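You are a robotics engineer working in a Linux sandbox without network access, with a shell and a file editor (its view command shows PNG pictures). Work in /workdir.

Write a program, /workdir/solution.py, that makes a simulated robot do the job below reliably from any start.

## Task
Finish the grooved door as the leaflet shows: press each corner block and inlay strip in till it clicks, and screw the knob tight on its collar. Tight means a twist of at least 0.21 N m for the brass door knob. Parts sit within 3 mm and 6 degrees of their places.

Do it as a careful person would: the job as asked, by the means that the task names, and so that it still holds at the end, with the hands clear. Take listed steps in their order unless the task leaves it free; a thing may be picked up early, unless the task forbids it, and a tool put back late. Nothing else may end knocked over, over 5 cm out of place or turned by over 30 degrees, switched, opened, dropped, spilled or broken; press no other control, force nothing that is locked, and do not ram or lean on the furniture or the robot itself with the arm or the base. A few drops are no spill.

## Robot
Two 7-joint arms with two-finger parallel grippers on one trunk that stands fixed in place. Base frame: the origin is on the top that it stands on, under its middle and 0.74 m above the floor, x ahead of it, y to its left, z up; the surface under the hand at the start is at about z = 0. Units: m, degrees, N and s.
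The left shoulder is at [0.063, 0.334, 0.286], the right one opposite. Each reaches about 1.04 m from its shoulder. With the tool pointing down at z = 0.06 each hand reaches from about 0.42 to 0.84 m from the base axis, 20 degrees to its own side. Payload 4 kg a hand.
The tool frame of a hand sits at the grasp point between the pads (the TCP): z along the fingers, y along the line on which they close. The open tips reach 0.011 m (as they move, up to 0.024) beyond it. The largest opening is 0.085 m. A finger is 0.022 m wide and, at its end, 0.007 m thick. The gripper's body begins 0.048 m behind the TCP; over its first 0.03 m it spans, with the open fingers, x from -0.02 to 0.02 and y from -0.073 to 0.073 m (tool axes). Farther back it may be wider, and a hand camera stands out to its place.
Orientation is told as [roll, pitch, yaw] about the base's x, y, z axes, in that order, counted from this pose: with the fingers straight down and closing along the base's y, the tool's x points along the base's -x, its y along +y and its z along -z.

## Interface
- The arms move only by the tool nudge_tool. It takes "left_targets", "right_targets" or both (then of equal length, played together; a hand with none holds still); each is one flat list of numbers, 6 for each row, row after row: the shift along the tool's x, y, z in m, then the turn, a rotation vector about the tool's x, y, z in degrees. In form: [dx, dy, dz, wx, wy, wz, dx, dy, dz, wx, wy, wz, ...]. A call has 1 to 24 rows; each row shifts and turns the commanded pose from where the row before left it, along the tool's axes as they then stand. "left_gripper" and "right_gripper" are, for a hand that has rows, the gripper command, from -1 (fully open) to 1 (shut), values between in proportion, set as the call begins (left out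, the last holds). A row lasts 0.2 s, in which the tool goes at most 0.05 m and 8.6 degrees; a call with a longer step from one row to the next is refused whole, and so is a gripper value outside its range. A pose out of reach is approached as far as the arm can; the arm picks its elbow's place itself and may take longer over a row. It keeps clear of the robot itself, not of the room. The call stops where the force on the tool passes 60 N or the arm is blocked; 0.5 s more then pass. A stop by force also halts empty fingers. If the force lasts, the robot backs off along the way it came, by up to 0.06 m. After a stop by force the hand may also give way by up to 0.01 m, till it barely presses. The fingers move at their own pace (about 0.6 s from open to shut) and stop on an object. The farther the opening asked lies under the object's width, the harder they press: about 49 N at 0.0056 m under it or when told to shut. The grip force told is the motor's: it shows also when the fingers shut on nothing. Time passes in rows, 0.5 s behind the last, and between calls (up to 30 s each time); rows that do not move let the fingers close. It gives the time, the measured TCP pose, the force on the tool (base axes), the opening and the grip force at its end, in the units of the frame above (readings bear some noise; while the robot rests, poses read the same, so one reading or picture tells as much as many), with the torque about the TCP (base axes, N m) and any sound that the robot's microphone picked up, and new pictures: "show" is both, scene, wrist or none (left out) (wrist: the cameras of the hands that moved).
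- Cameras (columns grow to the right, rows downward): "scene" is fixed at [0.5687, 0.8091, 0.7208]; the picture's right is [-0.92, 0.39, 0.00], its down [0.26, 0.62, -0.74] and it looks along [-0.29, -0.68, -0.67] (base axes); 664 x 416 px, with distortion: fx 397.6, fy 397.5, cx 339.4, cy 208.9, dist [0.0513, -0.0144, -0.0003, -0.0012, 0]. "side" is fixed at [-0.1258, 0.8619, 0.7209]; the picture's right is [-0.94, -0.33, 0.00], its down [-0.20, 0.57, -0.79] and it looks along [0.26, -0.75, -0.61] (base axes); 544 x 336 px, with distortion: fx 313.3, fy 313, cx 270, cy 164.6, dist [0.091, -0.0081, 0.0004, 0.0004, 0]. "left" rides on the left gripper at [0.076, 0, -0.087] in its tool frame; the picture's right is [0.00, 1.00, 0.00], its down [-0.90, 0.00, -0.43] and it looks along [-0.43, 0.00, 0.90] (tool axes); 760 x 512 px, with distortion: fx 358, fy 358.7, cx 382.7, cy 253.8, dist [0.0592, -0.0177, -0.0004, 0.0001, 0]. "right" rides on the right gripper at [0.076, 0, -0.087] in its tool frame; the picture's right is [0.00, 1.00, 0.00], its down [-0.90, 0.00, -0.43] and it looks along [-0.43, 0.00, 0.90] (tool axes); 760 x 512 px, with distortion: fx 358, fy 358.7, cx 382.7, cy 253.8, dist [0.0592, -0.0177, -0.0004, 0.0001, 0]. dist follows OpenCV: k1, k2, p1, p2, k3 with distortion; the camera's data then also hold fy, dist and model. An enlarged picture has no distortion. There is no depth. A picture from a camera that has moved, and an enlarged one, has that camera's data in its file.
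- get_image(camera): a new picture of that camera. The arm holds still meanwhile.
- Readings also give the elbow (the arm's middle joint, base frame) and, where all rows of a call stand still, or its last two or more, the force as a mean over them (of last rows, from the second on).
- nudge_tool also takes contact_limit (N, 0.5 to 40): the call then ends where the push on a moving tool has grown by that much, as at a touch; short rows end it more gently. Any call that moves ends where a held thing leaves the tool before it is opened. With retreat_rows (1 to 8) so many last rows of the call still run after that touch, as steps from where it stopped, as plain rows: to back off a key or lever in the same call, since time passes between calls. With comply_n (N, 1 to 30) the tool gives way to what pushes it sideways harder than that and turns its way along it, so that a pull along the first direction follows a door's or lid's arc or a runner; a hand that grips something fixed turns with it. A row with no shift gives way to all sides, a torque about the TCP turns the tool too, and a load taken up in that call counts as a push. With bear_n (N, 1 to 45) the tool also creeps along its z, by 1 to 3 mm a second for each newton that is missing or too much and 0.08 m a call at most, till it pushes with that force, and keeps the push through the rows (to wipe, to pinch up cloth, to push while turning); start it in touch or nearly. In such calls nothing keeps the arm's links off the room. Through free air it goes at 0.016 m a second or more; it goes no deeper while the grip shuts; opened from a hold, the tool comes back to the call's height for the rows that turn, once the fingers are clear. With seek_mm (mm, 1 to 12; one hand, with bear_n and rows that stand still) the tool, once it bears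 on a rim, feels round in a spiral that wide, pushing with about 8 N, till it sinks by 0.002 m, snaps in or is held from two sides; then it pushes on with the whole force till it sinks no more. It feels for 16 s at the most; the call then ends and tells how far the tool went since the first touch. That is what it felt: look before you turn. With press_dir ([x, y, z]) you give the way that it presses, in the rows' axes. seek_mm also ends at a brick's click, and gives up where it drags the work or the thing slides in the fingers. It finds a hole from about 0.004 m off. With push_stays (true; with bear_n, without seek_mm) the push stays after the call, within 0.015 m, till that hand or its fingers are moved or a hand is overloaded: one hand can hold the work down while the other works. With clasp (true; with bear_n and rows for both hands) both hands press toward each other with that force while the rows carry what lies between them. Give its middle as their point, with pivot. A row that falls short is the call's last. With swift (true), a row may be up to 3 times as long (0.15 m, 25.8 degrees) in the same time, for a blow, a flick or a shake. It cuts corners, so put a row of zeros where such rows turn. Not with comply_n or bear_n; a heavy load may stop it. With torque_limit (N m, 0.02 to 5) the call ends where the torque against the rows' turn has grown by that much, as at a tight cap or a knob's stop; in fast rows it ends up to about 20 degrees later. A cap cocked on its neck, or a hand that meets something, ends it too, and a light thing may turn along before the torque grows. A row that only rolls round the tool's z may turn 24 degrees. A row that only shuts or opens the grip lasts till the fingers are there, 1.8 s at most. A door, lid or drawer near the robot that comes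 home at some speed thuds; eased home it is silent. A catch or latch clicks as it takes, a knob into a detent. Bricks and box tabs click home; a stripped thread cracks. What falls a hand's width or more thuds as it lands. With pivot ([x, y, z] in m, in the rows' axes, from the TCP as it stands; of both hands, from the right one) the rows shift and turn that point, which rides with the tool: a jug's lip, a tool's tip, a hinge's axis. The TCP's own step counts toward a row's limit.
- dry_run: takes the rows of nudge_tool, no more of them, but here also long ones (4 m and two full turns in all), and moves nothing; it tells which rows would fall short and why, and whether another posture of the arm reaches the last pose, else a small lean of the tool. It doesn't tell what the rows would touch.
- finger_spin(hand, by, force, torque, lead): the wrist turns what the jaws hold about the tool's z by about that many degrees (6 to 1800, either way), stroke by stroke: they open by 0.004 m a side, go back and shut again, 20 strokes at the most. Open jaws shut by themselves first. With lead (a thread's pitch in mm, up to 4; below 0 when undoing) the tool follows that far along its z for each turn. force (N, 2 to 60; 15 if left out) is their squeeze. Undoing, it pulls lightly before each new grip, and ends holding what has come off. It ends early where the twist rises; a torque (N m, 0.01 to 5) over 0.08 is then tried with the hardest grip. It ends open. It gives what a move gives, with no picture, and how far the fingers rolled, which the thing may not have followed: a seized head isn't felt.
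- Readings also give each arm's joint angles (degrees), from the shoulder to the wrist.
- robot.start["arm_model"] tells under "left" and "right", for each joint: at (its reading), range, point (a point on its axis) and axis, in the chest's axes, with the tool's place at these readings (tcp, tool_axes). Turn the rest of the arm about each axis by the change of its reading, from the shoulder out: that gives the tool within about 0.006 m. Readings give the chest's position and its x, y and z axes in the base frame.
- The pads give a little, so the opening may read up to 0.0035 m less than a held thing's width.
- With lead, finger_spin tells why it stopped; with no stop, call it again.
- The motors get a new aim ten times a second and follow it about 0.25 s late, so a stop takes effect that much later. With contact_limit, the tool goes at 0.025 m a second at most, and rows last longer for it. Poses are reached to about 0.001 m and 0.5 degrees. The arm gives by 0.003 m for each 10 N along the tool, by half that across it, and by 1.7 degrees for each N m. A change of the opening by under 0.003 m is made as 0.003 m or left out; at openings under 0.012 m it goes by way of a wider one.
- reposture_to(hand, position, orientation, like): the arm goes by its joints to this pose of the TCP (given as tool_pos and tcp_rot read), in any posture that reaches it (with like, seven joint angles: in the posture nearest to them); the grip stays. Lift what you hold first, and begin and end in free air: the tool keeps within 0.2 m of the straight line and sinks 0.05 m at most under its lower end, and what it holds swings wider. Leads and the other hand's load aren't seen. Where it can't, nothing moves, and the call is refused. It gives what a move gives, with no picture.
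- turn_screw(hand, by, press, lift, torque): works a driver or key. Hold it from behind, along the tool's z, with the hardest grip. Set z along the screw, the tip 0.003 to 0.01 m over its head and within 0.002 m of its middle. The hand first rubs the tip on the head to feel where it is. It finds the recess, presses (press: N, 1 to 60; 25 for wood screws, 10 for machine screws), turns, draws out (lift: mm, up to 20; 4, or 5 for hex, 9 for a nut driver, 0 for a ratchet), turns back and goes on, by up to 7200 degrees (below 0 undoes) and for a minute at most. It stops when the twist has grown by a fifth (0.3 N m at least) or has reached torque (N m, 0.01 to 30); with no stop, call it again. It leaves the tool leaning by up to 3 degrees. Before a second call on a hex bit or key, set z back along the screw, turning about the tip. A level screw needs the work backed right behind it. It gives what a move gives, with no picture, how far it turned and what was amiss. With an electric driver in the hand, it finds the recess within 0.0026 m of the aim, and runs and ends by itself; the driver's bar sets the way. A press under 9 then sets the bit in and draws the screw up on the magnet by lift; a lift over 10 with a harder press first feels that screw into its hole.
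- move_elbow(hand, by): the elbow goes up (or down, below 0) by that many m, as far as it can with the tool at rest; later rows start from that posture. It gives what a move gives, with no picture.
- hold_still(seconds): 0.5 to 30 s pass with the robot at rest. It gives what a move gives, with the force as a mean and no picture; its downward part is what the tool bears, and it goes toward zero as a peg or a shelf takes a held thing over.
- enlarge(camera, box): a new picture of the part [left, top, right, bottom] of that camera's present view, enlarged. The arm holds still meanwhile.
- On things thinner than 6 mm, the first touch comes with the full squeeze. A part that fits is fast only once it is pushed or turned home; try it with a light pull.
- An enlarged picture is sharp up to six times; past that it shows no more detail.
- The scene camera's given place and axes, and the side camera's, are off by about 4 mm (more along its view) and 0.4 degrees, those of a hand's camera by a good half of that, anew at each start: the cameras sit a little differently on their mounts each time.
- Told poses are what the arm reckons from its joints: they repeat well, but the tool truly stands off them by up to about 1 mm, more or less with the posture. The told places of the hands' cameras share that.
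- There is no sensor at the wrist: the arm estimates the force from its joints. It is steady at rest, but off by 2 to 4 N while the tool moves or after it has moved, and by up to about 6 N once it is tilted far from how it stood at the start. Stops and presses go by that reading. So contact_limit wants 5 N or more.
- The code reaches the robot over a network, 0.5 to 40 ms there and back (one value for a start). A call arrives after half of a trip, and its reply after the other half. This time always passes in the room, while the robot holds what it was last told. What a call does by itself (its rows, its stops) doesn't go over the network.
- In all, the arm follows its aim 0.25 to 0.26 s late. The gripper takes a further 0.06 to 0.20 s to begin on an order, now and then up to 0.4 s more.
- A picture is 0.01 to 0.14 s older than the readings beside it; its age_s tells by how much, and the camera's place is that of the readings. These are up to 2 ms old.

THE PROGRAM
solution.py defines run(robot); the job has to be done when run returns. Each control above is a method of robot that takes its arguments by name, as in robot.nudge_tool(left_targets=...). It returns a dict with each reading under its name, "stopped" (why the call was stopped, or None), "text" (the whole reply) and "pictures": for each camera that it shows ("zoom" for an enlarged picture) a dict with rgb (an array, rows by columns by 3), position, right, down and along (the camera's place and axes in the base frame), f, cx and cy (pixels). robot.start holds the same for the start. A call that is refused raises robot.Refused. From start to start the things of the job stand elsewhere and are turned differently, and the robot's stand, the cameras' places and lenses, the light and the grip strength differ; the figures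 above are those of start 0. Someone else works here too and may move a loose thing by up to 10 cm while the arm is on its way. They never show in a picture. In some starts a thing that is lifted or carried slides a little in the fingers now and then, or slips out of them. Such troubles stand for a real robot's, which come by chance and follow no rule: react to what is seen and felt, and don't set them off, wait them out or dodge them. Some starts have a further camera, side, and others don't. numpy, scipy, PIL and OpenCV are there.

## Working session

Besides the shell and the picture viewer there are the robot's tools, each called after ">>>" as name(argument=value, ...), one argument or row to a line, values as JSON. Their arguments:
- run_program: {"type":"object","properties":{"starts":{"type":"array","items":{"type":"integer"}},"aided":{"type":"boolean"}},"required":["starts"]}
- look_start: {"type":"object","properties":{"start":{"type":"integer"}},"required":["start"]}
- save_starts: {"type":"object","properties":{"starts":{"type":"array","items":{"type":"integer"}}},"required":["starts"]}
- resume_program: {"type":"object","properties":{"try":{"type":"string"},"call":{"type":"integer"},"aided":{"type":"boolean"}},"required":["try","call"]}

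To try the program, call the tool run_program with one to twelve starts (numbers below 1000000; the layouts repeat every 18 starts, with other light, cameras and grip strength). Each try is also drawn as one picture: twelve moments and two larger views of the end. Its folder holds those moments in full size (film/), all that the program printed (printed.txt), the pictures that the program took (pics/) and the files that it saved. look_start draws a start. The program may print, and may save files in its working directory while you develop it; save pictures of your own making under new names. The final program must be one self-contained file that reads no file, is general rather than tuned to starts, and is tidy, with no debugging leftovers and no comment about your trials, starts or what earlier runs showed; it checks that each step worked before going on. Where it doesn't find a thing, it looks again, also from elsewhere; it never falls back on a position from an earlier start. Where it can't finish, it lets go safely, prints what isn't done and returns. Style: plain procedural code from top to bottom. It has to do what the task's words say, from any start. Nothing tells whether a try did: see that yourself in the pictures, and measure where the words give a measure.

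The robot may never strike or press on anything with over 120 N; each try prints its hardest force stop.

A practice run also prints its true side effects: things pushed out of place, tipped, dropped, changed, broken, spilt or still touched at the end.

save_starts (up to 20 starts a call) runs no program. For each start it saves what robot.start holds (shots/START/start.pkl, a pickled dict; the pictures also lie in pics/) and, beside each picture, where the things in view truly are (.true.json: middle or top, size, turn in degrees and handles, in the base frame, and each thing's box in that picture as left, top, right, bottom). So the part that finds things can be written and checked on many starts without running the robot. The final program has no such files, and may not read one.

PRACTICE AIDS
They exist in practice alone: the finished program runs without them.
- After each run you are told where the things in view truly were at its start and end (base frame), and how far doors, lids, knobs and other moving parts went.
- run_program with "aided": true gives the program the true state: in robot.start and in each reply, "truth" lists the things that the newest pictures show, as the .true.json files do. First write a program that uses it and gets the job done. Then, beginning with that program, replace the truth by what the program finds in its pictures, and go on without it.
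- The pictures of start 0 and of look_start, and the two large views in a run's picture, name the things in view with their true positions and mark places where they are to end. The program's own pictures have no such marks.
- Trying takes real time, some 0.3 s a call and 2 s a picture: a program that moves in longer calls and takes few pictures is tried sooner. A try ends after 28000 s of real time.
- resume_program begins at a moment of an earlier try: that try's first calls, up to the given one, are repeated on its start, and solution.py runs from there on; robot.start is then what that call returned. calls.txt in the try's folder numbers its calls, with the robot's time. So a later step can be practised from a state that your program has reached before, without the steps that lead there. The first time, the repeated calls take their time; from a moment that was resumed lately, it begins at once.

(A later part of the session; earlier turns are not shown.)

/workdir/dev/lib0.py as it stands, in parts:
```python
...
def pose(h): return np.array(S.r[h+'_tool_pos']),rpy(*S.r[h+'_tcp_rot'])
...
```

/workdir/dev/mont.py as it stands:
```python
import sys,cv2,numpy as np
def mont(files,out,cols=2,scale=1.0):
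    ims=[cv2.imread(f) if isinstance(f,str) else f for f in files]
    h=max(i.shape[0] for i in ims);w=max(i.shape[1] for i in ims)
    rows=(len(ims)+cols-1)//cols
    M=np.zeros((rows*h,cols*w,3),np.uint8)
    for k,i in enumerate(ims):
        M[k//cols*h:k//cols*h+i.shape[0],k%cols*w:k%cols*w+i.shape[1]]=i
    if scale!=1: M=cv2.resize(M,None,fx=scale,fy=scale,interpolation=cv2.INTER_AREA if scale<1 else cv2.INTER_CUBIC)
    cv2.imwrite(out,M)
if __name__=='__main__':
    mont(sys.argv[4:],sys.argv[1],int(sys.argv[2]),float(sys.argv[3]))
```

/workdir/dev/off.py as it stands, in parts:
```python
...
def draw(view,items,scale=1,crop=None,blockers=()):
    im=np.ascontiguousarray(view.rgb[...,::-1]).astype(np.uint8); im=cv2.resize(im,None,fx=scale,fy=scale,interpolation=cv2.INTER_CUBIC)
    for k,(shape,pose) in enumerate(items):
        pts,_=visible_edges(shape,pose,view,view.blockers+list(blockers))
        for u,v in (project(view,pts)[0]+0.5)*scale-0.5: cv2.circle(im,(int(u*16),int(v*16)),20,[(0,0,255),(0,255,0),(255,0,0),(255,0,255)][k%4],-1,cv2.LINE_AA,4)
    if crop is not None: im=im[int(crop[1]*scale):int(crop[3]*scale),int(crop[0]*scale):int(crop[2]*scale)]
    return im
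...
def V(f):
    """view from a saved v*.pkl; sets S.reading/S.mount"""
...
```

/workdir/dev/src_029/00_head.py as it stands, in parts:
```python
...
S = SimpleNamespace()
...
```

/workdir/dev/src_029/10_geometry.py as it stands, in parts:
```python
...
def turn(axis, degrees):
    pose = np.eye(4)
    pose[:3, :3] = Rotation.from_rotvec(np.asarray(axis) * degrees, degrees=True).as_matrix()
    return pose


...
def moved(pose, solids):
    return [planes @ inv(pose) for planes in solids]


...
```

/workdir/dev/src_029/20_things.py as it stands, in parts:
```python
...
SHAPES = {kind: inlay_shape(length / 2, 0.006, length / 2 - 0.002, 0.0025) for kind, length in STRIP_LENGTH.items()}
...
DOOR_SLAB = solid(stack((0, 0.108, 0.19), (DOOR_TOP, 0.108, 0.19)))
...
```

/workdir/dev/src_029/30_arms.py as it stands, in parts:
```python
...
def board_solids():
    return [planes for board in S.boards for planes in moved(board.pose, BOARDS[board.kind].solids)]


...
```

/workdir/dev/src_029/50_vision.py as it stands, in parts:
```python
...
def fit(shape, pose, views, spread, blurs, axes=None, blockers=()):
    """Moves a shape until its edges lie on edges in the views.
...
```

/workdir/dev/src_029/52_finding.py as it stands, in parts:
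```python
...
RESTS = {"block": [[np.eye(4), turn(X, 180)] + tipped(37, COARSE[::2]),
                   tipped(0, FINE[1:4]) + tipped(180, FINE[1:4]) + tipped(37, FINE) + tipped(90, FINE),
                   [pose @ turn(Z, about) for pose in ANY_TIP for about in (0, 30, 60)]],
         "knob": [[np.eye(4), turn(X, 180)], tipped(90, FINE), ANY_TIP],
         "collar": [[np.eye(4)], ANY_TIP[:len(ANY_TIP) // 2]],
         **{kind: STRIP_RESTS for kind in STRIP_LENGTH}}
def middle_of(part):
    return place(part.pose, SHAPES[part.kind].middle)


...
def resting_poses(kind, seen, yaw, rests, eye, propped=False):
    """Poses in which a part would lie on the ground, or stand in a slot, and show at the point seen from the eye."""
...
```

>>> run_program(
  starts=[234,235,236,237,238,239,240,241,242,243,244,245],
)

```text
start 234: the program ran to its end; ended at 1029 s after 682 calls; force stops 0; side effects: none; picture: runs/030_start234/film.png
truly, at the start (base frame, m): knob collar middle [0.092, -0.224, 0.004], turned -107.0 degrees; corner block middle [0.125, -0.425, 0.008], turned 88.0 degrees; corner block middle [0.422, -0.094, 0.008], turned 166.0 degrees; corner block middle [0.418, -0.139, 0.008], turned -172.0 degrees; corner block middle [0.344, -0.225, 0.009], turned -172.0 degrees; long inlay strip middle [0.28, 0.26, 0.014], turned 0.0 degrees; long inlay strip middle [0.32, 0.231, 0.006], turned -180.0 degrees; short inlay strip middle [0.389, -0.469, 0.006], turned 32.0 degrees; short inlay strip middle [0.263, -0.532, 0.006], turned 60.0 degrees; brass inlay strip middle [0.277, 0.485, 0.006], turned -88.0 degrees; brass door knob middle [0.306, -0.463, 0.015], turned -176.0 degrees; grooved laminate door middle [0.28, 0.0, 0.018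], turned -90.0 degrees; leaflet middle [0.573, 0.039, 0.133], turned -90.0 degrees; short strip board middle [0.307, -0.287, 0.006], turned -93.0 degrees; long strip board middle [0.28, 0.305, 0.006], turned -90.0 degrees
truly, at the end (base frame, m): knob collar middle [0.28, -0.16, 0.022], turned -136.0 degrees; corner block middle [0.212, 0.12, 0.02], turned -180.0 degrees; corner block middle [0.348, 0.12, 0.02], turned -180.0 degrees; corner block middle [0.348, -0.12, 0.02], turned 180.0 degrees; corner block middle [0.212, -0.12, 0.02], turned -91.0 degrees; long inlay strip middle [0.212, 0.0, 0.02], turned 90.0 degrees; long inlay strip middle [0.348, 0.0, 0.02], turned 90.0 degrees; short inlay strip middle [0.28, -0.12, 0.02], turned 90.0 degrees; short inlay strip middle [0.28, 0.12, 0.02], turned 90.0 degrees; brass inlay strip middle [0.28, 0.0, 0.02], turned -90.0 degrees; brass door knob middle [0.28, -0.16, 0.041], turned -103.0 degrees; short strip board middle [0.307, -0.287, 0.006], turned -93.0 degrees; long strip board middle [0.28, 0.306, 0.006], turned -90.0 degrees
Mishap: the fingers did not close properly on the block.
The door is finished.

start 235: the program ran to its end; ended at 889 s after 632 calls; force stops 0; side effects: none; picture: runs/030_start235/film.png
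truly, at the start (base frame, m): knob collar middle [0.123, -0.221, 0.004], turned -75.0 degrees; corner block middle [0.647, -0.115, 0.008], turned -179.0 degrees; corner block middle [0.479, 0.039, 0.008], turned 11.0 degrees; corner block middle [0.57, -0.14, 0.008], turned 12.0 degrees; corner block middle [0.339, -0.235, 0.008], turned 140.0 degrees; long inlay strip middle [0.379, 0.393, 0.014], turned 3.0 degrees; long inlay strip middle [0.377, 0.438, 0.014], turned 3.0 degrees; short inlay strip middle [0.281, -0.102, 0.014], turned -87.0 degrees; short inlay strip middle [0.397, -0.297, 0.006], turned 105.0 degrees; brass inlay strip middle [0.24, 0.605, 0.006], turned -86.0 degrees; brass door knob middle [0.479, -0.236, 0.015], turned -157.0 degrees; leaflet middle [0.614, 0.15, 0.133], turned -90.0 degrees; grooved laminate door middle [0.33, 0.15, 0.018], turned -90.0 degrees; short strip board middle [0.345, -0.131, 0.006], turned -87.0 degrees
truly, at the end (base frame, m): knob collar middle [0.329, -0.01, 0.022], turned -134.0 degrees; corner block middle [0.398, 0.271, 0.02], turned 180.0 degrees; corner block middle [0.398, 0.031, 0.02], turned 0.0 degrees; corner block middle [0.262, 0.031, 0.02], turned 90.0 degrees; corner block middle [0.262, 0.271, 0.02], turned -90.0 degrees; long inlay strip middle [0.398, 0.151, 0.02], turned -90.0 degrees; long inlay strip middle [0.262, 0.151, 0.02], turned -90.0 degrees; short inlay strip middle [0.33, 0.031, 0.02], turned -90.0 degrees; short inlay strip middle [0.33, 0.271, 0.02], turned 90.0 degrees; brass inlay strip middle [0.33, 0.151, 0.02], turned 90.0 degrees; brass door knob middle [0.33, -0.009, 0.041], turned -136.0 degrees; short strip board middle [0.345, -0.131, 0.006], turned -87.0 degrees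; long strip board middle [0.376, 0.438, 0.006], turned -87.0 degrees
Mishap: the fingers did not close properly on the block.
The door is finished.

start 236: the program ran to its end; ended at 843 s after 624 calls; force stops 0; side effects: none; picture: runs/030_start236/film.png
truly, at the start (base frame, m): knob collar middle [0.515, -0.217, 0.004], turned -17.0 degrees; corner block middle [0.504, -0.271, 0.008], turned 34.0 degrees; corner block middle [0.596, -0.192, 0.008], turned -8.0 degrees; corner block middle [0.212, -0.315, 0.008], turned -56.0 degrees; corner block middle [0.313, -0.275, 0.008], turned 55.0 degrees; long inlay strip middle [0.292, 0.392, 0.014], turned 6.0 degrees; long inlay strip middle [0.287, 0.437, 0.014], turned 6.0 degrees; short inlay strip middle [0.085, -0.184, 0.006], turned 90.0 degrees; short inlay strip middle [0.394, -0.314, 0.006], turned 29.0 degrees; brass inlay strip middle [0.311, 0.59, 0.006], turned -26.0 degrees; brass door knob middle [0.284, -0.375, 0.015], turned -144.0 degrees; grooved laminate door middle [0.33, 0.15, 0.018], turned -90.0 degrees; leaflet middle [0.615, 0.052, 0.133], turned -92.0 degrees; short strip board middle [0.348, -0.142, 0.006], turned -90.0 degrees
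truly, at the end (base frame, m): knob collar middle [0.33, -0.01, 0.022], turned 14.0 degrees; corner block middle [0.398, 0.271, 0.02], turned 90.0 degrees; corner block middle [0.398, 0.031, 0.02], turned 0.0 degrees; corner block middle [0.262, 0.271, 0.02], turned -90.0 degrees; corner block middle [0.262, 0.031, 0.02], turned -180.0 degrees; long inlay strip middle [0.398, 0.151, 0.02], turned -90.0 degrees; long inlay strip middle [0.262, 0.151, 0.02], turned -90.0 degrees; short inlay strip middle [0.33, 0.031, 0.02], turned -90.0 degrees; short inlay strip middle [0.33, 0.271, 0.02], turned -90.0 degrees; brass inlay strip middle [0.33, 0.151, 0.02], turned 90.0 degrees; brass door knob middle [0.33, -0.009, 0.041], turned -122.0 degrees; long strip board middle [0.287, 0.437, 0.006], turned -85.0 degrees; short strip board middle [0.348, -0.142, 0.006], turned -90.0 degrees
The door is finished.

start 237: the program ran to its end; ended at 1090 s after 727 calls; force stops 0; side effects: none; picture: runs/030_start237/film.png
truly, at the start (base frame, m): knob collar middle [0.119, -0.21, 0.004], turned -115.0 degrees; corner block middle [0.467, -0.398, 0.008], turned 4.0 degrees; corner block middle [0.443, 0.037, 0.008], turned 38.0 degrees; corner block middle [0.345, -0.388, 0.008], turned -42.0 degrees; corner block middle [0.289, -0.418, 0.008], turned -49.0 degrees; long inlay strip middle [0.132, 0.215, 0.006], turned 1.0 degrees; long inlay strip middle [0.263, 0.299, 0.014], turned 1.0 degrees; short inlay strip middle [0.213, -0.493, 0.006], turned 82.0 degrees; short inlay strip middle [0.574, -0.229, 0.006], turned 101.0 degrees; brass inlay strip middle [0.32, 0.447, 0.006], turned -38.0 degrees; brass door knob middle [0.506,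 -0.318, 0.015], turned 22.0 degrees; leaflet middle [0.578, 0.046, 0.133], turned -90.0 degrees; short strip board middle [0.298, -0.292, 0.006], turned -90.0 degrees; grooved laminate door middle [0.28, 0.0, 0.018], turned -90.0 degrees
truly, at the end (base frame, m): knob collar middle [0.28, -0.159, 0.022], turned -175.0 degrees; corner block middle [0.348, 0.121, 0.02], turned 90.0 degrees; corner block middle [0.348, -0.119, 0.02], turned 90.0 degrees; corner block middle [0.212, -0.119, 0.02], turned 0.0 degrees; corner block middle [0.212, 0.121, 0.02], turned 90.0 degrees; long inlay strip middle [0.212, 0.001, 0.02], turned 90.0 degrees; long inlay strip middle [0.348, 0.001, 0.02], turned -90.0 degrees; short inlay strip middle [0.28, -0.119, 0.02], turned 90.0 degrees; short inlay strip middle [0.28, 0.121, 0.02], turned 90.0 degrees; brass inlay strip middle [0.28, 0.001, 0.02], turned 90.0 degrees; brass door knob middle [0.28, -0.159, 0.041], turned 90.0 degrees; short strip board middle [0.298, -0.292, 0.006], turned -90.0 degrees; long strip board middle [0.263, 0.299, 0.006], turned -89.0 degrees
The door is finished.

start 238: the program ran to its end; ended at 934 s after 651 calls; force stops 0; side effects: none; picture: runs/030_start238/film.png
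truly, at the start (base frame, m): knob collar middle [0.63, -0.236, 0.004], turned 33.0 degrees; corner block middle [0.165, -0.353, 0.008], turned -85.0 degrees; corner block middle [0.534, -0.294, 0.008], turned 0.0 degrees; corner block middle [0.159, -0.289, 0.008], turned -57.0 degrees; corner block middle [0.617, -0.21, 0.009], turned 32.0 degrees; long inlay strip middle [0.298, 0.274, 0.006], turned 180.0 degrees; long inlay strip middle [0.33, 0.355, 0.014], turned 0.0 degrees; short inlay strip middle [0.366, -0.17, 0.008], turned -90.0 degrees; short inlay strip middle [0.291, -0.387, 0.006], turned 61.0 degrees; brass inlay strip middle [0.292, 0.508, 0.006], turned -164.0 degrees; brass door knob middle [0.461, -0.413, 0.015], turned 161.0 degrees; leaflet middle [0.59, 0.091, 0.133], turned -97.0 degrees; grooved laminate door middle [0.33, 0.05, 0.018], turned -90.0 degrees; short strip board middle [0.348, -0.242, 0.006], turned -90.0 degrees; long strip board middle [0.33, 0.355, 0.006], turned -90.0 degrees
truly, at the end (base frame, m): knob collar middle [0.33, -0.11, 0.022], turned 61.0 degrees; corner block middle [0.262, 0.17, 0.02], turned 90.0 degrees; corner block middle [0.398, 0.17, 0.02], turned 90.0 degrees; corner block middle [0.262, -0.07, 0.02], turned 0.0 degrees; corner block middle [0.398, -0.07, 0.02], turned 0.0 degrees; long inlay strip middle [0.398, 0.05, 0.02], turned 90.0 degrees; long inlay strip middle [0.262, 0.05, 0.02], turned -90.0 degrees; short inlay strip middle [0.33, -0.07, 0.02], turned 90.0 degrees; short inlay strip middle [0.33, 0.17, 0.02], turned 90.0 degrees; brass inlay strip middle [0.33, 0.05, 0.02], turned 90.0 degrees; brass door knob middle [0.33, -0.11, 0.041], turned -131.0 degrees; short strip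 board middle [0.348, -0.242, 0.006], turned -90.0 degrees; long strip board middle [0.33, 0.355, 0.006], turned -90.0 degrees
The door is finished.

start 239: the program ran to its end; ended at 960 s after 673 calls; force stops 0; side effects: none; picture: runs/030_start239/film.png
truly, at the start (base frame, m): knob collar middle [0.255, -0.317, 0.004], turned -134.0 degrees; corner block middle [0.388, -0.266, 0.008], turned 41.0 degrees; corner block middle [0.317, -0.232, 0.008], turned -51.0 degrees; corner block middle [0.488, -0.033, 0.008], turned -82.0 degrees; corner block middle [0.476, 0.027, 0.008], turned -69.0 degrees; long inlay strip middle [0.376, 0.604, 0.006], turned -11.0 degrees; long inlay strip middle [0.306, 0.441, 0.014], turned 4.0 degrees; short inlay strip middle [0.089, -0.157, 0.006], turned 119.0 degrees; short inlay strip middle [0.103, -0.015, 0.006], turned -15.0 degrees; brass inlay strip middle [0.303, 0.486, 0.014], turned 4.0 degrees; brass door knob middle [0.449, -0.341, 0.015], turned 124.0 degrees; leaflet middle [0.622, 0.154, 0.133], turned -90.0 degrees; grooved laminate door middle [0.33, 0.15, 0.018], turned -90.0 degrees; short strip board middle [0.348, -0.142, 0.006], turned -90.0 degrees
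truly, at the end (base frame, m): knob collar middle [0.33, -0.01, 0.022], turned -164.0 degrees; corner block middle [0.262, 0.27, 0.02], turned -180.0 degrees; corner block middle [0.398, 0.27, 0.02], turned -90.0 degrees; corner block middle [0.262, 0.03, 0.02], turned -90.0 degrees; corner block middle [0.398, 0.03, 0.02], turned -90.0 degrees; long inlay strip middle [0.398, 0.15, 0.02], turned 90.0 degrees; long inlay strip middle [0.262, 0.15, 0.02], turned -90.0 degrees; short inlay strip middle [0.33, 0.03, 0.02], turned -90.0 degrees; short inlay strip middle [0.33, 0.27, 0.02], turned 90.0 degrees; brass inlay strip middle [0.33, 0.15, 0.02], turned -90.0 degrees; brass door knob middle [0.33, -0.01, 0.041], turned -151.0 degrees; long strip board middle [0.306, 0.439, 0.006], turned -87.0 degrees; short strip board middle [0.348, -0.142, 0.006], turned -90.0 degrees
Mishap: the fingers did not close properly on the long strip.
The door is finished.

start 240: the program ran to its end; ended at 1041 s after 723 calls; force stops 0; side effects: none; picture: runs/030_start240/film.png
truly, at the start (base frame, m): knob collar middle [0.349, -0.24, 0.004], turned 120.0 degrees; corner block middle [0.08, -0.217, 0.008], turned -25.0 degrees; corner block middle [0.162, -0.005, 0.008], turned 55.0 degrees; corner block middle [0.108, -0.08, 0.008], turned 145.0 degrees; corner block middle [0.598, -0.199, 0.008], turned 121.0 degrees; long inlay strip middle [0.356, 0.397, 0.014], turned 0.0 degrees; long inlay strip middle [0.496, 0.544, 0.006], turned 179.0 degrees; short inlay strip middle [0.182, -0.212, 0.006], turned -163.0 degrees; short inlay strip middle [0.285, -0.155, 0.014], turned -90.0 degrees; brass inlay strip middle [0.471, 0.233,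 0.006], turned -95.0 degrees; brass door knob middle [0.541, -0.148, 0.015], turned 45.0 degrees; leaflet middle [0.61, 0.172, 0.133], turned -92.0 degrees; grooved laminate door middle [0.33, 0.15, 0.018], turned -90.0 degrees; short strip board middle [0.348, -0.142, 0.006], turned -90.0 degrees; long strip board middle [0.356, 0.442, 0.006], turned -90.0 degrees
truly, at the end (base frame, m): knob collar middle [0.329, -0.01, 0.022], turned 150.0 degrees; corner block middle [0.262, 0.27, 0.02], turned 180.0 degrees; corner block middle [0.397, 0.03, 0.02], turned 0.0 degrees; corner block middle [0.261, 0.03, 0.02], turned 180.0 degrees; corner block middle [0.398, 0.27, 0.02], turned 180.0 degrees; long inlay strip middle [0.398, 0.15, 0.02], turned -90.0 degrees; long inlay strip middle [0.262, 0.15, 0.02], turned 90.0 degrees; short inlay strip middle [0.33, 0.27, 0.02], turned 90.0 degrees; short inlay strip middle [0.329, 0.03, 0.02], turned -90.0 degrees; brass inlay strip middle [0.33, 0.15, 0.02], turned 90.0 degrees; brass door knob middle [0.329, -0.01, 0.041], turned 59.0 degrees; short strip board middle [0.349, -0.142, 0.006], turned -90.0 degrees; long strip board middle [0.355, 0.442, 0.006], turned -89.0 degrees
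Mishap: the left hand was stopped on its way.
Mishap: the left hand was stopped on its way.
The door is finished.

start 241: the program ran to its end; ended at 978 s after 684 calls; force stops 0; side effects: none; picture: runs/030_start241/film.png
truly, at the start (base frame, m): knob collar middle [0.199, -0.642, 0.004], turned 135.0 degrees; corner block middle [0.073, -0.577, 0.008], turned 151.0 degrees; corner block middle [0.292, -0.651, 0.008], turned 112.0 degrees; corner block middle [0.366, -0.711, 0.008], turned 26.0 degrees; corner block middle [0.358, -0.653, 0.008], turned -115.0 degrees; long inlay strip middle [0.294, 0.163, 0.006], turned -9.0 degrees; long inlay strip middle [0.242, 0.041, 0.014], turned 1.0 degrees; short inlay strip middle [0.031, -0.675, 0.006], turned 98.0 degrees; short inlay strip middle [0.034, -0.216, 0.006], turned -16.0 degrees; brass inlay strip middle [0.241, 0.086, 0.014], turned 1.0 degrees; brass door knob middle [0.039, -0.506, 0.015], turned -124.0 degrees; short strip board middle [0.248, -0.542, 0.006], turned -90.0 degrees; leaflet middle [0.499, -0.253, 0.133], turned -93.0 degrees; long strip board middle [0.242, 0.041, 0.006], turned -89.0 degrees; grooved laminate door middle [0.23, -0.25, 0.018], turned -90.0 degrees
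truly, at the end (base frame, m): knob collar middle [0.23, -0.411, 0.022], turned 105.0 degrees; corner block middle [0.162, -0.37, 0.02], turned -180.0 degrees; corner block middle [0.298, -0.37, 0.02], turned -90.0 degrees; corner block middle [0.162, -0.13, 0.02], turned 0.0 degrees; corner block middle [0.298, -0.13, 0.02], turned 0.0 degrees; long inlay strip middle [0.162, -0.25, 0.02], turned 90.0 degrees; long inlay strip middle [0.298, -0.25, 0.02], turned -90.0 degrees; short inlay strip middle [0.23, -0.13, 0.02], turned 90.0 degrees; short inlay strip middle [0.23, -0.37, 0.02], turned 90.0 degrees; brass inlay strip middle [0.23, -0.25, 0.02], turned 90.0 degrees; brass door knob middle [0.23, -0.41, 0.041], turned -43.0 degrees; short strip board middle [0.248, -0.542, 0.006], turned -90.0 degrees; grooved laminate door middle [0.23, -0.25, 0.018], turned -90.0 degrees
Mishap: the fingers did not close properly on the block.
The door is finished.

start 242: the program ran to its end; ended at 1163 s after 773 calls; force stops 0; side effects: none; picture: runs/030_start242/film.png
truly, at the start (base frame, m): knob collar middle [0.135, -0.277, 0.004], turned 5.0 degrees; corner block middle [0.151, -0.017, 0.008], turned 157.0 degrees; corner block middle [0.371, -0.415, 0.008], turned -63.0 degrees; corner block middle [0.47, -0.146, 0.008], turned -12.0 degrees; corner block middle [0.474, -0.336, 0.008], turned -156.0 degrees; long inlay strip middle [0.285, 0.276, 0.014], turned 0.0 degrees; long inlay strip middle [0.285, 0.321, 0.014], turned 0.0 degrees; short inlay strip middle [0.341, -0.353, 0.006], turned -105.0 degrees; short inlay strip middle [0.185, -0.25, 0.006], turned 3.0 degrees; brass inlay strip middle [0.394, 0.472, 0.006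], turned 12.0 degrees; brass door knob middle [0.173, -0.415, 0.015], turned -82.0 degrees; leaflet middle [0.551, 0.104, 0.133], turned -90.0 degrees; grooved laminate door middle [0.33, 0.05, 0.018], turned -90.0 degrees; short strip board middle [0.348, -0.243, 0.006], turned -90.0 degrees
truly, at the end (base frame, m): knob collar middle [0.329, -0.111, 0.022], turned 5.0 degrees; corner block middle [0.261, -0.07, 0.02], turned 180.0 degrees; corner block middle [0.263, 0.17, 0.02], turned -90.0 degrees; corner block middle [0.397, -0.071, 0.02], turned 0.0 degrees; corner block middle [0.399, 0.169, 0.02], turned 0.0 degrees; long inlay strip middle [0.398, 0.049, 0.02], turned -90.0 degrees; long inlay strip middle [0.262, 0.05, 0.02], turned -90.0 degrees; short inlay strip middle [0.331, 0.17, 0.02], turned -90.0 degrees; short inlay strip middle [0.329, -0.07, 0.02], turned 90.0 degrees; brass inlay strip middle [0.33, 0.05, 0.02], turned -90.0 degrees; brass door knob middle [0.329, -0.11, 0.041], turned 19.0 degrees; short strip board middle [0.348, -0.242, 0.006], turned -90.0 degrees; long strip board middle [0.286, 0.322, 0.006], turned -90.0 degrees
Mishap: the right hand was stopped on its way.
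Mishap: the right hand was stopped on its way.
Mishap: the block is no longer where it was.
Mishap: the right hand was stopped on its way.
The door is finished.

start 243: the program ran to its end; ended at 923 s after 656 calls; force stops 0; side effects: none; picture: runs/030_start243/film.png
truly, at the start (base frame, m): knob collar middle [0.145, -0.038, 0.004], turned -152.0 degrees; corner block middle [0.147, -0.123, 0.008], turned 52.0 degrees; corner block middle [0.333, -0.239, 0.008], turned 169.0 degrees; corner block middle [0.465, -0.245, 0.008], turned 40.0 degrees; corner block middle [0.505, -0.156, 0.008], turned -76.0 degrees; long inlay strip middle [0.484, 0.14, 0.006], turned -97.0 degrees; long inlay strip middle [0.36, 0.444, 0.014], turned 1.0 degrees; short inlay strip middle [0.063, -0.201, 0.006], turned -33.0 degrees; short inlay strip middle [0.094, 0.068, 0.006], turned -146.0 degrees; brass inlay strip middle [0.228, 0.611, 0.006], turned -41.0 degrees; brass door knob middle [0.374, -0.291, 0.015], turned 170.0 degrees; leaflet middle [0.619, 0.14, 0.133], turned -90.0 degrees; grooved laminate door middle [0.33, 0.15, 0.018], turned -90.0 degrees; short strip board middle [0.348, -0.142, 0.006], turned -90.0 degrees; long strip board middle [0.36, 0.444, 0.006], turned -89.0 degrees
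truly, at the end (base frame, m): knob collar middle [0.33, -0.01, 0.022], turned 118.0 degrees; corner block middle [0.262, 0.03, 0.02], turned 90.0 degrees; corner block middle [0.398, 0.27, 0.02], turned -90.0 degrees; corner block middle [0.262, 0.27, 0.02], turned 90.0 degrees; corner block middle [0.398, 0.03, 0.02], turned -90.0 degrees; long inlay strip middle [0.398, 0.15, 0.02], turned 90.0 degrees; long inlay strip middle [0.262, 0.15, 0.02], turned 90.0 degrees; short inlay strip middle [0.33, 0.27, 0.02], turned -90.0 degrees; short inlay strip middle [0.33, 0.03, 0.02], turned 90.0 degrees; brass inlay strip middle [0.33, 0.15, 0.02], turned -90.0 degrees; brass door knob middle [0.33, -0.01, 0.041], turned -150.0 degrees; short strip board middle [0.348, -0.142, 0.006], turned -90.0 degrees; long strip board middle [0.36, 0.444, 0.006], turned -89.0 degrees
The door is finished.

start 244: the program ran to its end; ended at 887 s after 644 calls; force stops 0; side effects: none; picture: runs/030_start244/film.png
truly, at the start (base frame, m): knob collar middle [0.186, 0.02, 0.004], turned 178.0 degrees; corner block middle [0.516, -0.265, 0.008], turned 105.0 degrees; corner block middle [0.061, -0.142, 0.008], turned -45.0 degrees; corner block middle [0.65, -0.099, 0.008], turned -66.0 degrees; corner block middle [0.565, -0.124, 0.008], turned 101.0 degrees; long inlay strip middle [0.241, 0.429, 0.014], turned -6.0 degrees; long inlay strip middle [0.329, 0.375, 0.006], turned 2.0 degrees; short inlay strip middle [0.198, -0.295, 0.006], turned 133.0 degrees; short inlay strip middle [0.471, 0.013, 0.006], turned 170.0 degrees; brass inlay strip middle [0.354, 0.617, 0.006], turned 19.0 degrees; brass door knob middle [0.377, -0.276, 0.015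], turned 79.0 degrees; leaflet middle [0.615, 0.157, 0.133], turned -90.0 degrees; grooved laminate door middle [0.33, 0.15, 0.018], turned -90.0 degrees; short strip board middle [0.348, -0.142, 0.006], turned -90.0 degrees
truly, at the end (base frame, m): knob collar middle [0.329, -0.01, 0.022], turned 148.0 degrees; corner block middle [0.262, 0.27, 0.02], turned 180.0 degrees; corner block middle [0.261, 0.03, 0.02], turned 0.0 degrees; corner block middle [0.398, 0.27, 0.02], turned -90.0 degrees; corner block middle [0.397, 0.03, 0.02], turned 90.0 degrees; long inlay strip middle [0.262, 0.15, 0.02], turned -90.0 degrees; long inlay strip middle [0.398, 0.15, 0.02], turned 90.0 degrees; short inlay strip middle [0.33, 0.27, 0.02], turned -90.0 degrees; short inlay strip middle [0.329, 0.03, 0.02], turned -90.0 degrees; brass inlay strip middle [0.33, 0.15, 0.02], turned 90.0 degrees; brass door knob middle [0.329, -0.01, 0.041], turned 118.0 degrees; long strip board middle [0.246, 0.472, 0.006], turned -97.0 degrees; short strip board middle [0.348, -0.142, 0.006], turned -90.0 degrees
Mishap: the fingers did not close properly on the long strip.
The door is finished.

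start 245: the program ran to its end; ended at 846 s after 620 calls; force stops 0; side effects: none; picture: runs/030_start245/film.png
truly, at the start (base frame, m): knob collar middle [0.448, -0.281, 0.004], turned 103.0 degrees; corner block middle [0.464, -0.154, 0.008], turned -163.0 degrees; corner block middle [0.497, -0.094, 0.008], turned -149.0 degrees; corner block middle [0.307, -0.119, 0.009], turned 98.0 degrees; corner block middle [0.283, -0.288, 0.008], turned -124.0 degrees; long inlay strip middle [0.262, 0.355, 0.014], turned 8.0 degrees; long inlay strip middle [0.256, 0.399, 0.014], turned 8.0 degrees; short inlay strip middle [0.28, -0.405, 0.006], turned -102.0 degrees; brass inlay strip middle [0.247, 0.529, 0.006], turned 19.0 degrees; brass door knob middle [0.527, -0.283, 0.015], turned -179.0 degrees; leaflet middle [0.556, 0.19, 0.133], turned -95.0 degrees; short strip board middle [0.298, -0.193, 0.006], turned -90.0 degrees; grooved laminate door middle [0.28, 0.1, 0.018], turned -90.0 degrees
truly, at the end (base frame, m): knob collar middle [0.28, -0.06, 0.022], turned 163.0 degrees; corner block middle [0.212, 0.22, 0.02], turned -90.0 degrees; corner block middle [0.348, 0.22, 0.02], turned -90.0 degrees; corner block middle [0.348, -0.02, 0.02], turned -180.0 degrees; corner block middle [0.212, -0.02, 0.02], turned 0.0 degrees; long inlay strip middle [0.348, 0.1, 0.02], turned -90.0 degrees; long inlay strip middle [0.212, 0.1, 0.02], turned -90.0 degrees; short inlay strip middle [0.28, -0.02, 0.02], turned -90.0 degrees; short inlay strip middle [0.28, 0.22, 0.02], turned 90.0 degrees; brass inlay strip middle [0.28, 0.1, 0.02], turned 90.0 degrees; brass door knob middle [0.28, -0.06, 0.041], turned -102.0 degrees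; long strip board middle [0.256, 0.4, 0.006], turned -82.0 degrees; short strip board middle [0.298, -0.193, 0.006], turned -90.0 degrees
The door is finished.
```

```bash
cd /workdir; cp -r dev/src dev/src_030; grep TROUBLE runs/030_start*/log.txt | cut -c1-200; for s in 234 235 239 241 244; do echo "== $s"; grep -B9 -A12 "did not close" runs/030_start$s/log.txt | grep -v take_posture | sed -e 's/  */ /g' | cut -c1-230; done
```

```text
runs/030_start234/log.txt:[227 #157]   X close_on TROUBLE the fingers did not close properly on the block
runs/030_start235/log.txt:[125 #84]   X close_on TROUBLE the fingers did not close properly on the block
runs/030_start239/log.txt:[241 #189]   X close_on TROUBLE the fingers did not close properly on the long strip
runs/030_start240/log.txt:[134 #90]  X move_through TROUBLE the left hand was stopped on its way
runs/030_start240/log.txt:[481 #366]   X move_through TROUBLE the left hand was stopped on its way
runs/030_start241/log.txt:[208 #148]   X close_on TROUBLE the fingers did not close properly on the block
runs/030_start242/log.txt:[223 #159]   X move_through TROUBLE the right hand was stopped on its way
runs/030_start242/log.txt:[251 #179]   X move_through TROUBLE the right hand was stopped on its way
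runs/030_start242/log.txt:[280 #193]   X pick_up TROUBLE the block is no longer where it was
runs/030_start242/log.txt:[679 #465]   X move_through TROUBLE the right hand was stopped on its way
runs/030_start244/log.txt:[343 #261]   X close_on TROUBLE the fingers did not close properly on the long strip
== 234
[205 #143] < press -> -0.0003 
[205 #143] > fit_part block P([-68. 120. 12.]|[0. 0. 0.])
[214 #147] < recognise -> {pose=P([ 124.8 -425.5 0. ]|[ 0. -0. -2.3]) share=0.8457 count=143 kind=block} 
[214 #147] < recognise -> {pose=P([ 137.3 -437.3 -0. ]|[-0.1 -0.8 2.7]) share=0.2629 count=110 kind=knob} (cpu 3.1)
[214 #147] < examine -> True {kind=block pose=P([ 124.8 -425.5 0. ]|[ 0. -0. -2.3]) merit=1.0000} v39 (cpu 3.6)
[214 #147] < plan_grasp -> {hand=right joints=[-22. 30. 0. 138. 15. 41. 6.] cost=4.2194 gap=0.0482 load={kind=block grip=P([ 5. 0. 36.3]|[180. 30. 0.])} opening=0.0380}
[214 #147] > pick_up
[225 #155] < feel_towards -> 0.0005 P([ 138.5 -426.2 33.9]|[180. 30.1 -2.4]) F[-0.7, -1.4, -2.4] w0.0384 
[227 #157] X close_on TROUBLE the fingers did not close properly on the block
[227 #157] > back_off
[230 #159] > fit_part block P([-68. 120. 12.]|[0. 0. 0.])
[233 #162] < recognise -> {pose=P([ 132.5 -425.4 -0. ]|[-0.1 -0. 45.5]) share=0.0616 count=114 kind=block} (cpu 9.4)
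[233 #162] < recognise -> {pose=P([ 134.2 -434.2 0. ]|[0. 0.1 0.6]) share=0.0558 count=112 kind=knob} (cpu 3.0)
[233 #162] < examine -> False {kind=block pose=P([ 124.7 -425.3 -0.3]|[ 0. 0.3 -2.2]) merit=1.0000} v41 (cpu 12.6)
[233 #162] > search_near [ 0.1247 -0.4253 0.0077]
[266 #170] < recognise -> {pose=P([ 147.8 -348.3 2.2]|[ 36.4 0.1 156.8]) share=0.9304 count=143 kind=block} 
[266 #170] < recognise -> {pose=P([ 150.9 -331.4 19.9]|[115.8 6.1 48.9]) share=0.3314 count=120 kind=knob} (cpu 2.9)
[266 #170] < examine -> True {kind=block pose=P([ 147.8 -348.3 2.2]|[ 36.4 0.1 156.8]) merit=1.0000} v44 (cpu 3.8)
[266 #170] < plan_grasp -> {hand=right joints=[ 73. 53. 30. 129. -6. 52. -150.] cost=4.5080 gap=0.0286 load={kind=block grip=P([-2.6 -0. 34.3]|[165. -0. 90.])} opening=0.0380}
[266 #170] > pick_up
[289 #181] < feel_towards -> 0.0002 P([ 159. -324.6 27. ]|[-179.4 -51.1 -113.5]) F[-0.2, 0.3, -0.2] w0.0376 
== 235
[106 #70] nudge {'bear_n': 25} P([398.3 31.1 52.1]|[-179.7 0. 179.7]) F[-5.8, -7.1, 24.5] w0.0 T [-0.24, 0.24, -0.01]
[108 #72] < press -> -0.0001 
[108 #72] > fit_part block P([ -68. -120. 12.]|[0. 0. 0.])
[112 #75] < recognise -> {pose=P([ 340.6 -234.3 0. ]|[-0.1 -0.2 50.4]) share=0.9110 count=143 kind=block} 
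[112 #75] < recognise -> {pose=P([ 340.8 -229.3 -0. ]|[ 0.2 0.4 50.2]) share=0.1519 count=98 kind=knob} (cpu 2.8)
[112 #75] < examine -> True {kind=block pose=P([ 340.6 -234.3 0. ]|[-0.1 -0.2 50.4]) merit=1.0000} v27 (cpu 3.3)
[112 #75] < plan_grasp -> {hand=right joints=[ -4. 27. -30. 132. 29. 27. 91.] cost=1.8469 gap=0.0734 load={kind=block grip=P([ 0. 0. 31.6]|[180. 0. 90.])} opening=0.0380}
[112 #75] > pick_up
[122 #82] < feel_towards -> 0.0006 P([ 340.1 -234.1 30.9]|[179.6 0.2 140.3]) F[-0.3, -1.3, 0.2] w0.0384 
[125 #84] X close_on TROUBLE the fingers did not close properly on the block
[125 #84] > back_off
[128 #86] > fit_part block P([ -68. -120. 12.]|[0. 0. 0.])
[131 #89] < recognise -> {pose=P([ 570.9 -139.5 0.1]|[-0. -0.1 11.5]) share=0.9411 count=126 kind=block} 
[131 #89] < recognise -> {pose=P([ 570.3 -133.4 -0. ]|[-0.1 -0.5 9.9]) share=0.2099 count=98 kind=knob} (cpu 2.5)
[131 #89] < examine -> True {kind=block pose=P([ 570.9 -139.5 0.1]|[-0. -0.1 11.5]) merit=1.0000} v29 (cpu 3.0)
[131 #89] < plan_grasp -> {hand=right joints=[ 10. 45. 0. 85. -19. 51. -76.] cost=3.4495 gap=0.0451 load={kind=block grip=P([ 2.6 -0. 34.3]|[165. 0. -90.])} opening=0.0380}
[131 #89] > pick_up
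[146 #98] < feel_towards -> 0.0004 P([ 571.5 -146.3 33.4]|[180. 14.8 -78.5]) F[0.6, -1.7, -1.3] w0.0384 
[148 #100] < close_on -> None P([ 571.4 -146.5 33.6]|[180. 15.1 -78.4]) F[1.8, -2.8, -0.7] w0.024 
[150 #103] < see_load -> P([ 570. -139.7 57.2]|[-0.1 0.1 11.5]) grip change [-0.18 -0.3 0.3 -0.29 0.16 -0.06] share 0.94 n 86 v31 
[154 #104] > insert
[154 #105] < see_load -> P([262.6 30.6 87.5]|[-0.3 -0.1 90. ]) grip change [-0. 0.08 -0.17 -0.31 0. 0.01] share 0.88 n 84 v32 
== 239
[218 #171] ! nudge_tool: ['heard: snap']
[218 #171] nudge {'bear_n': 25} P([262.3 271.5 52.1]|[180. 0.1 -0.3]) F[-3.3, -8.9, 24.7] w0.0 T [-0.06, 0.06, 0.06]
[221 #173] < press -> -0.0001 
[221 #173] > fit_part long strip P([68. 0. 12.]|[ 0. 0. 90.])
[228 #177] < recognise -> {pose=P([307.9 432. 18.6]|[-89.8 0.1 3.7]) share=0.6218 count=102 kind=long strip} 
[228 #177] < examine -> True {kind=long strip pose=P([307.9 432. 18.6]|[-89.8 0.1 3.7]) merit=1.0000} v44 
[228 #177] < plan_grasp -> {hand=left joints=[-44. 27. -30. 128. 27. 31. -10.] cost=6.0885 gap=0.0803 load={kind=long strip grip=P([-42.4 8. 19.9]|[90. -0. 0.])} opening=0.0300}
[228 #177] > pick_up
[238 #186] < feel_towards -> 0.0011 P([350.3 442.1 37.1]|[180. 1.7 4.1]) F[-0.1, 0.2, 2.2] w0.0296 
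[241 #189] X close_on TROUBLE the fingers did not close properly on the long strip
[241 #189] > back_off
[244 #191] > fit_part long strip P([68. 0. 12.]|[ 0. 0. 90.])
[248 #194] < recognise -> {pose=P([378.9 612. 6.4]|[-90. -0.2 168.5]) share=0.6319 count=118 kind=long strip} 
[248 #194] < examine -> True {kind=long strip pose=P([378.9 612. 6.4]|[-90. -0.2 168.5]) merit=1.0000} v46 
[248 #194] < plan_grasp -> {hand=left joints=[-56. 33. -15. 114. 15. 35. 43.] cost=5.9036 gap=0.0685 load={kind=long strip grip=P([42.4 -8. 19.9]|[ 90. 0. 180.])} opening=0.0300}
[248 #194] > pick_up
[258 #203] < feel_towards -> 0.0005 P([335.2 612.8 26.3]|[-179.8 0. -11. ]) F[-0.5, 1.1, -0.6] w0.03 
[260 #205] < close_on -> None P([335.2 612.8 26.3]|[-179.9 0. -11. ]) F[-0.9, 1.2, 0.3] w0.016 
[263 #208] < see_load -> P([379.8 612.5 63.7]|[-91.7 -0.3 169. ]) grip change [-0.86 -0.23 -0.47 -1.25 -0.32 -0.28] share 0.76 n 69 v48 
[263 #208] < plan_handover -> {giving={hand=left joints=[ 13. 13. 0. 124. -56. 58. 37.] cost=0.2347 gap=0.1597} taking={hand=right joints=[ 9. -1. 0. 127. -60. 52. 16.] cost=0.4797 gap=0.0276} load={kind=long strip grip=P([-21.2 0
[263 #208] > hand_over
[272 #213] < see_load -> P([352.9 28.3 222.4]|[-47.4 0.4 166.6]) grip change [ 1.99 0.41 0.77 -0.43 0.61 -0. ] share 0.81 n 69 v49 
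== 241
[187 #135] nudge {'bear_n': 25} P([ 297.9 -130.5 51.7]|[180. -0.2 0. ]) F[-3.5, -3.4, 25.5] w0.0 T [-0.13, 0.31, 0.16]
[189 #137] < press -> -0.0005 
[189 #137] > fit_part block P([-68. 120. 12.]|[0. 0. 0.])
[196 #140] < recognise -> {pose=P([ 365.7 -710.7 0. ]|[-0.1 -0. 26.1]) share=0.8753 count=143 kind=block} 
[196 #140] < recognise -> {pose=P([ 355.7 -701.4 20.5]|[99.8 -5.2 25.7]) share=0.3269 count=84 kind=knob} (cpu 2.9)
[196 #140] < examine -> True {kind=block pose=P([ 365.7 -710.7 0. ]|[-0.1 -0. 26.1]) merit=1.0000} v38 (cpu 3.8)
[196 #140] < plan_grasp -> {hand=right joints=[-63. 39. 0. 99. -22. 44. -75.] cost=2.9191 gap=0.0734 load={kind=block grip=P([ 2.6 0. 34.3]|[180. -15. 180.])} opening=0.0380}
[196 #140] > pick_up
[206 #146] < feel_towards -> 0.0003 P([ 359.8 -714. 33.6]|[-179.7 14.9 -153.8]) F[-0.5, -0.1, 0.5] w0.0384 
[208 #148] X close_on TROUBLE the fingers did not close properly on the block
[208 #148] > back_off
[210 #150] > fit_part block P([-68. 120. 12.]|[0. 0. 0.])
[214 #153] < recognise -> {pose=P([ 359.7 -714.3 2.4]|[ 36.9 -0. 111. ]) share=0.0893 count=131 kind=block} (cpu 9.9)
[214 #153] < recognise -> {pose=P([ 362.1 -717.4 -0. ]|[-0. -0.2 29.7]) share=0.0747 count=98 kind=knob} (cpu 3.2)
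[214 #153] < examine -> False {kind=block pose=P([ 365.7 -711.1 -0. ]|[-0. -0. 26.1]) merit=1.0000} v40 (cpu 13.3)
[214 #153] > search_near [ 0.3657 -0.7111 0.008 ]
[234 #159] < recognise -> {pose=P([ 332.1 -655.4 1.6]|[20.6 -0.1 19.9]) share=0.9227 count=143 kind=block} (cpu 9.9)
[234 #159] < recognise -> {pose=P([ 336.3 -664.9 -0. ]|[-0.1 -0.7 17.5]) share=0.2165 count=100 kind=knob} (cpu 3.0)
[252 #161] < recognise -> {pose=P([ 331.8 -655.3 1.9]|[21.2 0. 20.1]) share=0.8896 count=286 kind=block} (cpu 19.5)
[252 #161] < recognise -> {pose=P([ 335. -659.6 30. ]|[179.3 -0.7 16.9]) share=0.2703 count=225 kind=knob} (cpu 5.8)
[252 #161] < examine -> True {kind=block pose=P([ 331.8 -655.3 1.9]|[21.2 0. 20.1]) merit=1.0000} v44 (cpu 38.7)
[252 #161] < plan_grasp -> {hand=right joints=[-71. 41. -30. 100. 22. 51. 142.] cost=2.9842 gap=0.0771 load={kind=block grip=P([ 2.6 -0. 34.3]|[-165. 0. 90.])} opening=0.0380}
== 244
[322 #245] < press -> -0.0002 
[322 #245] > fit_part long strip P([-68. 0. 12.]|[ 0. 0. 90.])
[330 #249] < recognise -> {pose=P([240.4 420.8 18. ]|[ 88.9 0.2 173.8]) share=0.6287 count=102 kind=long strip} 
[330 #249] < examine -> True {kind=long strip pose=P([240.4 420.8 18. ]|[ 88.9 0.2 173.8]) merit=1.0000} v57 
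[330 #249] < plan_grasp -> {hand=left joints=[-54. 26. -45. 137. 42. 29. -20.] cost=6.8062 gap=0.0794 load={kind=long strip grip=P([-63.7 8. 19.9]|[-90. 0. 180.])} opening=0.0300}
[330 #249] > pick_up
[340 #258] < feel_towards -> 0.0013 P([304.9 418.9 37. ]|[-178.8 0. -6.5]) F[0.0, 1.7, 0.5] w0.0299 
[343 #261] X close_on TROUBLE the fingers did not close properly on the long strip
[343 #261] > back_off
[346 #263] > fit_part long strip P([-68. 0. 12.]|[ 0. 0. 90.])
[351 #266] < recognise -> {pose=P([241.4 426.5 6.2]|[ 0.1 -0. 173.3]) share=0.8545 count=85 kind=long strip} 
[354 #268] < recognise -> {pose=P([241.1 426.9 6.5]|[ 0.1 0.1 173.4]) share=0.8991 count=182 kind=long strip} 
[354 #268] < examine -> True {kind=long strip pose=P([241.1 426.9 6.5]|[ 0.1 0.1 173.4]) merit=1.0000} v60 
[354 #268] < plan_grasp -> {hand=left joints=[-15. 26. 0. 128. 8. 40. 15.] cost=3.2922 gap=0.0803 load={kind=long strip grip=P([-28.2 0. 42.9]|[180. -15. 180.])} opening=0.0260}
[354 #268] > pick_up
[362 #277] < feel_towards -> 0.0008 P([279.7 421.9 40.7]|[179.8 14.7 -7. ]) F[0.5, -1.4, 1.3] w0.0255 
[364 #279] < close_on -> None P([279.9 422.9 40.8]|[179.8 14.7 -6.9]) F[0.1, -0.5, 2.1] w0.0119 
[366 #282] < see_load -> P([240.3 426.7 63.5]|[ 0. -0. 173.3]) grip change [ 0.28 0.46 -0.29 -0.21 -0.19 -0.11] share 0.92 n 75 v62 
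```

```bash
cd /workdir; cat dev/kn.py; python3 dev/kn.py 030 2>&1 | cut -c1-220 | tail -30
```

```text
exec(open('/workdir/dev/off.py').read())
for d in sys.argv[1:]:
    C=calls(d); out=[]; line=''
    idx=[i for i,(n,k,r) in enumerate(C) if 'torque_limit' in k]
    if not idx: continue
    print(d)
    h='left' if 'left_targets' in C[idx[0]][1] else 'right'
    for i in range(idx[0],min(len(C),idx[-1]+25)):
        n,k,r=C[i]
        if n!='nudge_tool' or h+'_targets' not in k: continue
        t=k[h+'_targets']; Tz=r[h+'_ft_torque'][2]; yaw=r[h+'_tcp_rot'][2]
        if 'torque_limit' in k: line+=' [%s %.0f %.2f]'%('STOP' if r['stopped'] else 'end',yaw,Tz)
        elif len(t)==6 and 2<abs(t[5])<4: line+=' %.2f'%Tz
        elif k.get(h+'_gripper')==1: line+=' |shut %.2f'%Tz
        elif h+'_gripper' in k: line+=' open %.2f'%Tz
    print(line.replace(' |','\n   '))
Traceback (most recent call last):
  File "/workdir/dev/kn.py", line 3, in <module>
    C=calls(d); out=[]; line=''
  File "<string>", line 22, in calls
FileNotFoundError: [Errno 2] No such file or directory: '030/calls.pkl'
```

```bash
cd /workdir; python3 dev/kn.py runs/030_start2{34,37,41,43} 2>&1 | grep -v "^   shut [-0-9.]* \[end" | cut -c1-200; cat > /tmp/c.py <<'E'
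exec(open('/workdir/dev/off.py').read())
ims=[]
for d,n,y in (('runs/030_start244',57,(0.241,0.429)),('runs/030_start239',44,(0.306,0.441))):
    v=V(d+'/v%03d.pkl'%n)
    part=min(S.loose,key=lambda p:norm(middle_of(p)[:2]-y))
    print(part.kind,part.seen,part.yaw,part.merit,'eye',v.eye, 'boards',[b.pose[:2,3] for b in S.boards])
    kind=part.kind
    blockers = moved(S.door, [DOOR_SLAB]) + board_solids() + S.leaflet
    res=[]
    for g in resting_poses(kind, part.seen, part.yaw, RESTS[kind][0], v.eye):
        r=fit(SHAPES[kind],g,[v],[0.006,0.004,0.0003,1.2,1.2,3],[0.002,0.001,0.0005,0.00025],turn(Z,part.yaw),blockers)
        e=lambda p:(np.round(p[:3,3]*1e3,1),np.round(Rotation.from_matrix(p[:3,:3]).as_euler('xyz',degrees=True)))
        print(e(g),'->',e(r.pose),'share %.2f score %.1f n %d'%(r.share,r.score,r.count)); res.append(r)
    ims.append(draw(v,[(SHAPES[kind],res[0].pose),(SHAPES[kind],max(res,key=lambda r:r.score).pose)],1.6,blockers=blockers))
cv2.imwrite('/tmp/c.png',np.vstack(ims))
E
python3 /tmp/c.py
```

```text
runs/030_start234
 [end 90 0.14] open 0.11
   shut 0.24
   shut 0.20
   shut 0.04
   shut 0.15
   shut 0.10
   shut 0.15
   shut 0.11
   shut 0.02
   shut 0.13
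   shut 0.24
   shut 0.09
   shut 0.06
   shut -0.03 [STOP -101 0.05] open 0.20
   shut 0.18
   shut 0.13 0.59 0.74 0.49 0.59 0.70 0.50 open -0.05
runs/030_start237
 [end 120 -0.22] open -0.17
   shut -0.12
   shut -0.23
   shut -0.12
   shut -0.21
   shut -0.27
   shut -0.19
   shut 0.04
   shut -0.15
   shut -0.18
   shut -0.05
   shut -0.11
   shut -0.34
   shut -0.24 [STOP -64 -0.49] open -0.10
   shut -0.25
   shut -0.35 0.41 0.34 0.20 0.32 0.42 0.47 open -0.18
runs/030_start241
 [end 90 0.02] open 0.04
   shut 0.08
   shut 0.16
   shut 0.04
   shut 0.09
   shut 0.11
   shut 0.13
   shut 0.13
   shut 0.01
   shut 0.21
   shut 0.16
   shut 0.07
   shut 0.05
   shut 0.04
   shut 0.04
   shut 0.19
   shut 0.09
   shut 0.19
   shut 0.17 [STOP 94 0.11] open 0.11
   shut 0.02
   shut 0.26 0.87 0.69 0.85 0.59 open 0.09
runs/030_start243
 [end 90 0.20] open 0.18
   shut 0.10
   shut 0.08
   shut 0.01
   shut -0.05
   shut 0.09
   shut 0.12
   shut 0.01
   shut 0.08
   shut 0.17
   shut 0.09
   shut 0.20
   shut 0.41
   shut 0.38 [STOP -94 -0.04] open 0.09
   shut -0.20
   shut -0.37 0.44 0.49 0.54 0.71 0.57 0.91 open 0.12
long strip [0.2407 0.4287 0.011 ] 175.0 0.9121988000869751 eye [0.2519 0.5778 0.1628] boards [array([ 0.3477, -0.1423]), array([0.2457, 0.4748])]
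(array([241.2, 435.6,   6. ]), array([  0.,   0., 175.])) -> (array([244.2, 438. ,   6. ]), array([ -0.,  -0., 175.])) share 0.31 score 0.6 n 82
(array([240.7, 430.6,  18. ]), array([ 90.,   0., 175.])) -> (array([240.4, 420.8,  18. ]), array([ 89.,   0., 174.])) share 0.63 score 33.5 n 102
(array([242.1, 446.5,  18. ]), array([-90.,   0., 175.])) -> (array([243.7, 440.8,  18.2]), array([-89.,   0., 174.])) share 0.50 score 21.3 n 108
(array([241.6, 441.5,  28. ]), array([180.,   0., 175.])) -> (array([241.5, 429.9,  27.9]), array([179.,  -0., 174.])) share 0.41 score 11.9 n 107
long strip [0.3079 0.4422 0.023 ] 2.5 1.014103430747986 eye [0.3042 0.5139 0.211 ] boards [array([ 0.3473, -0.1417]), array([0.3072, 0.4412])]
(array([308. , 440.3,   6. ]), array([0., 0., 2.])) -> (array([307.1, 440.9,   6. ]), array([0., 0., 4.])) share 0.62 score 29.3 n 92
(array([307.6, 449.5,  18. ]), array([90.,  0.,  3.])) -> (array([306.6, 451.7,  18.4]), array([90.,  0.,  4.])) share 0.41 score 12.8 n 118
(array([308.3, 433.5,  18. ]), array([-90.,   0.,   3.])) -> (array([307.9, 432. ,  18.6]), array([-90.,   0.,   4.])) share 0.62 score 32.8 n 102
(array([307.8, 442.6,  28. ]), array([180.,   0.,   2.])) -> (array([308.7, 441.9,  28.1]), array([180.,   0.,   4.])) share 0.32 score 3.2 n 132
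```

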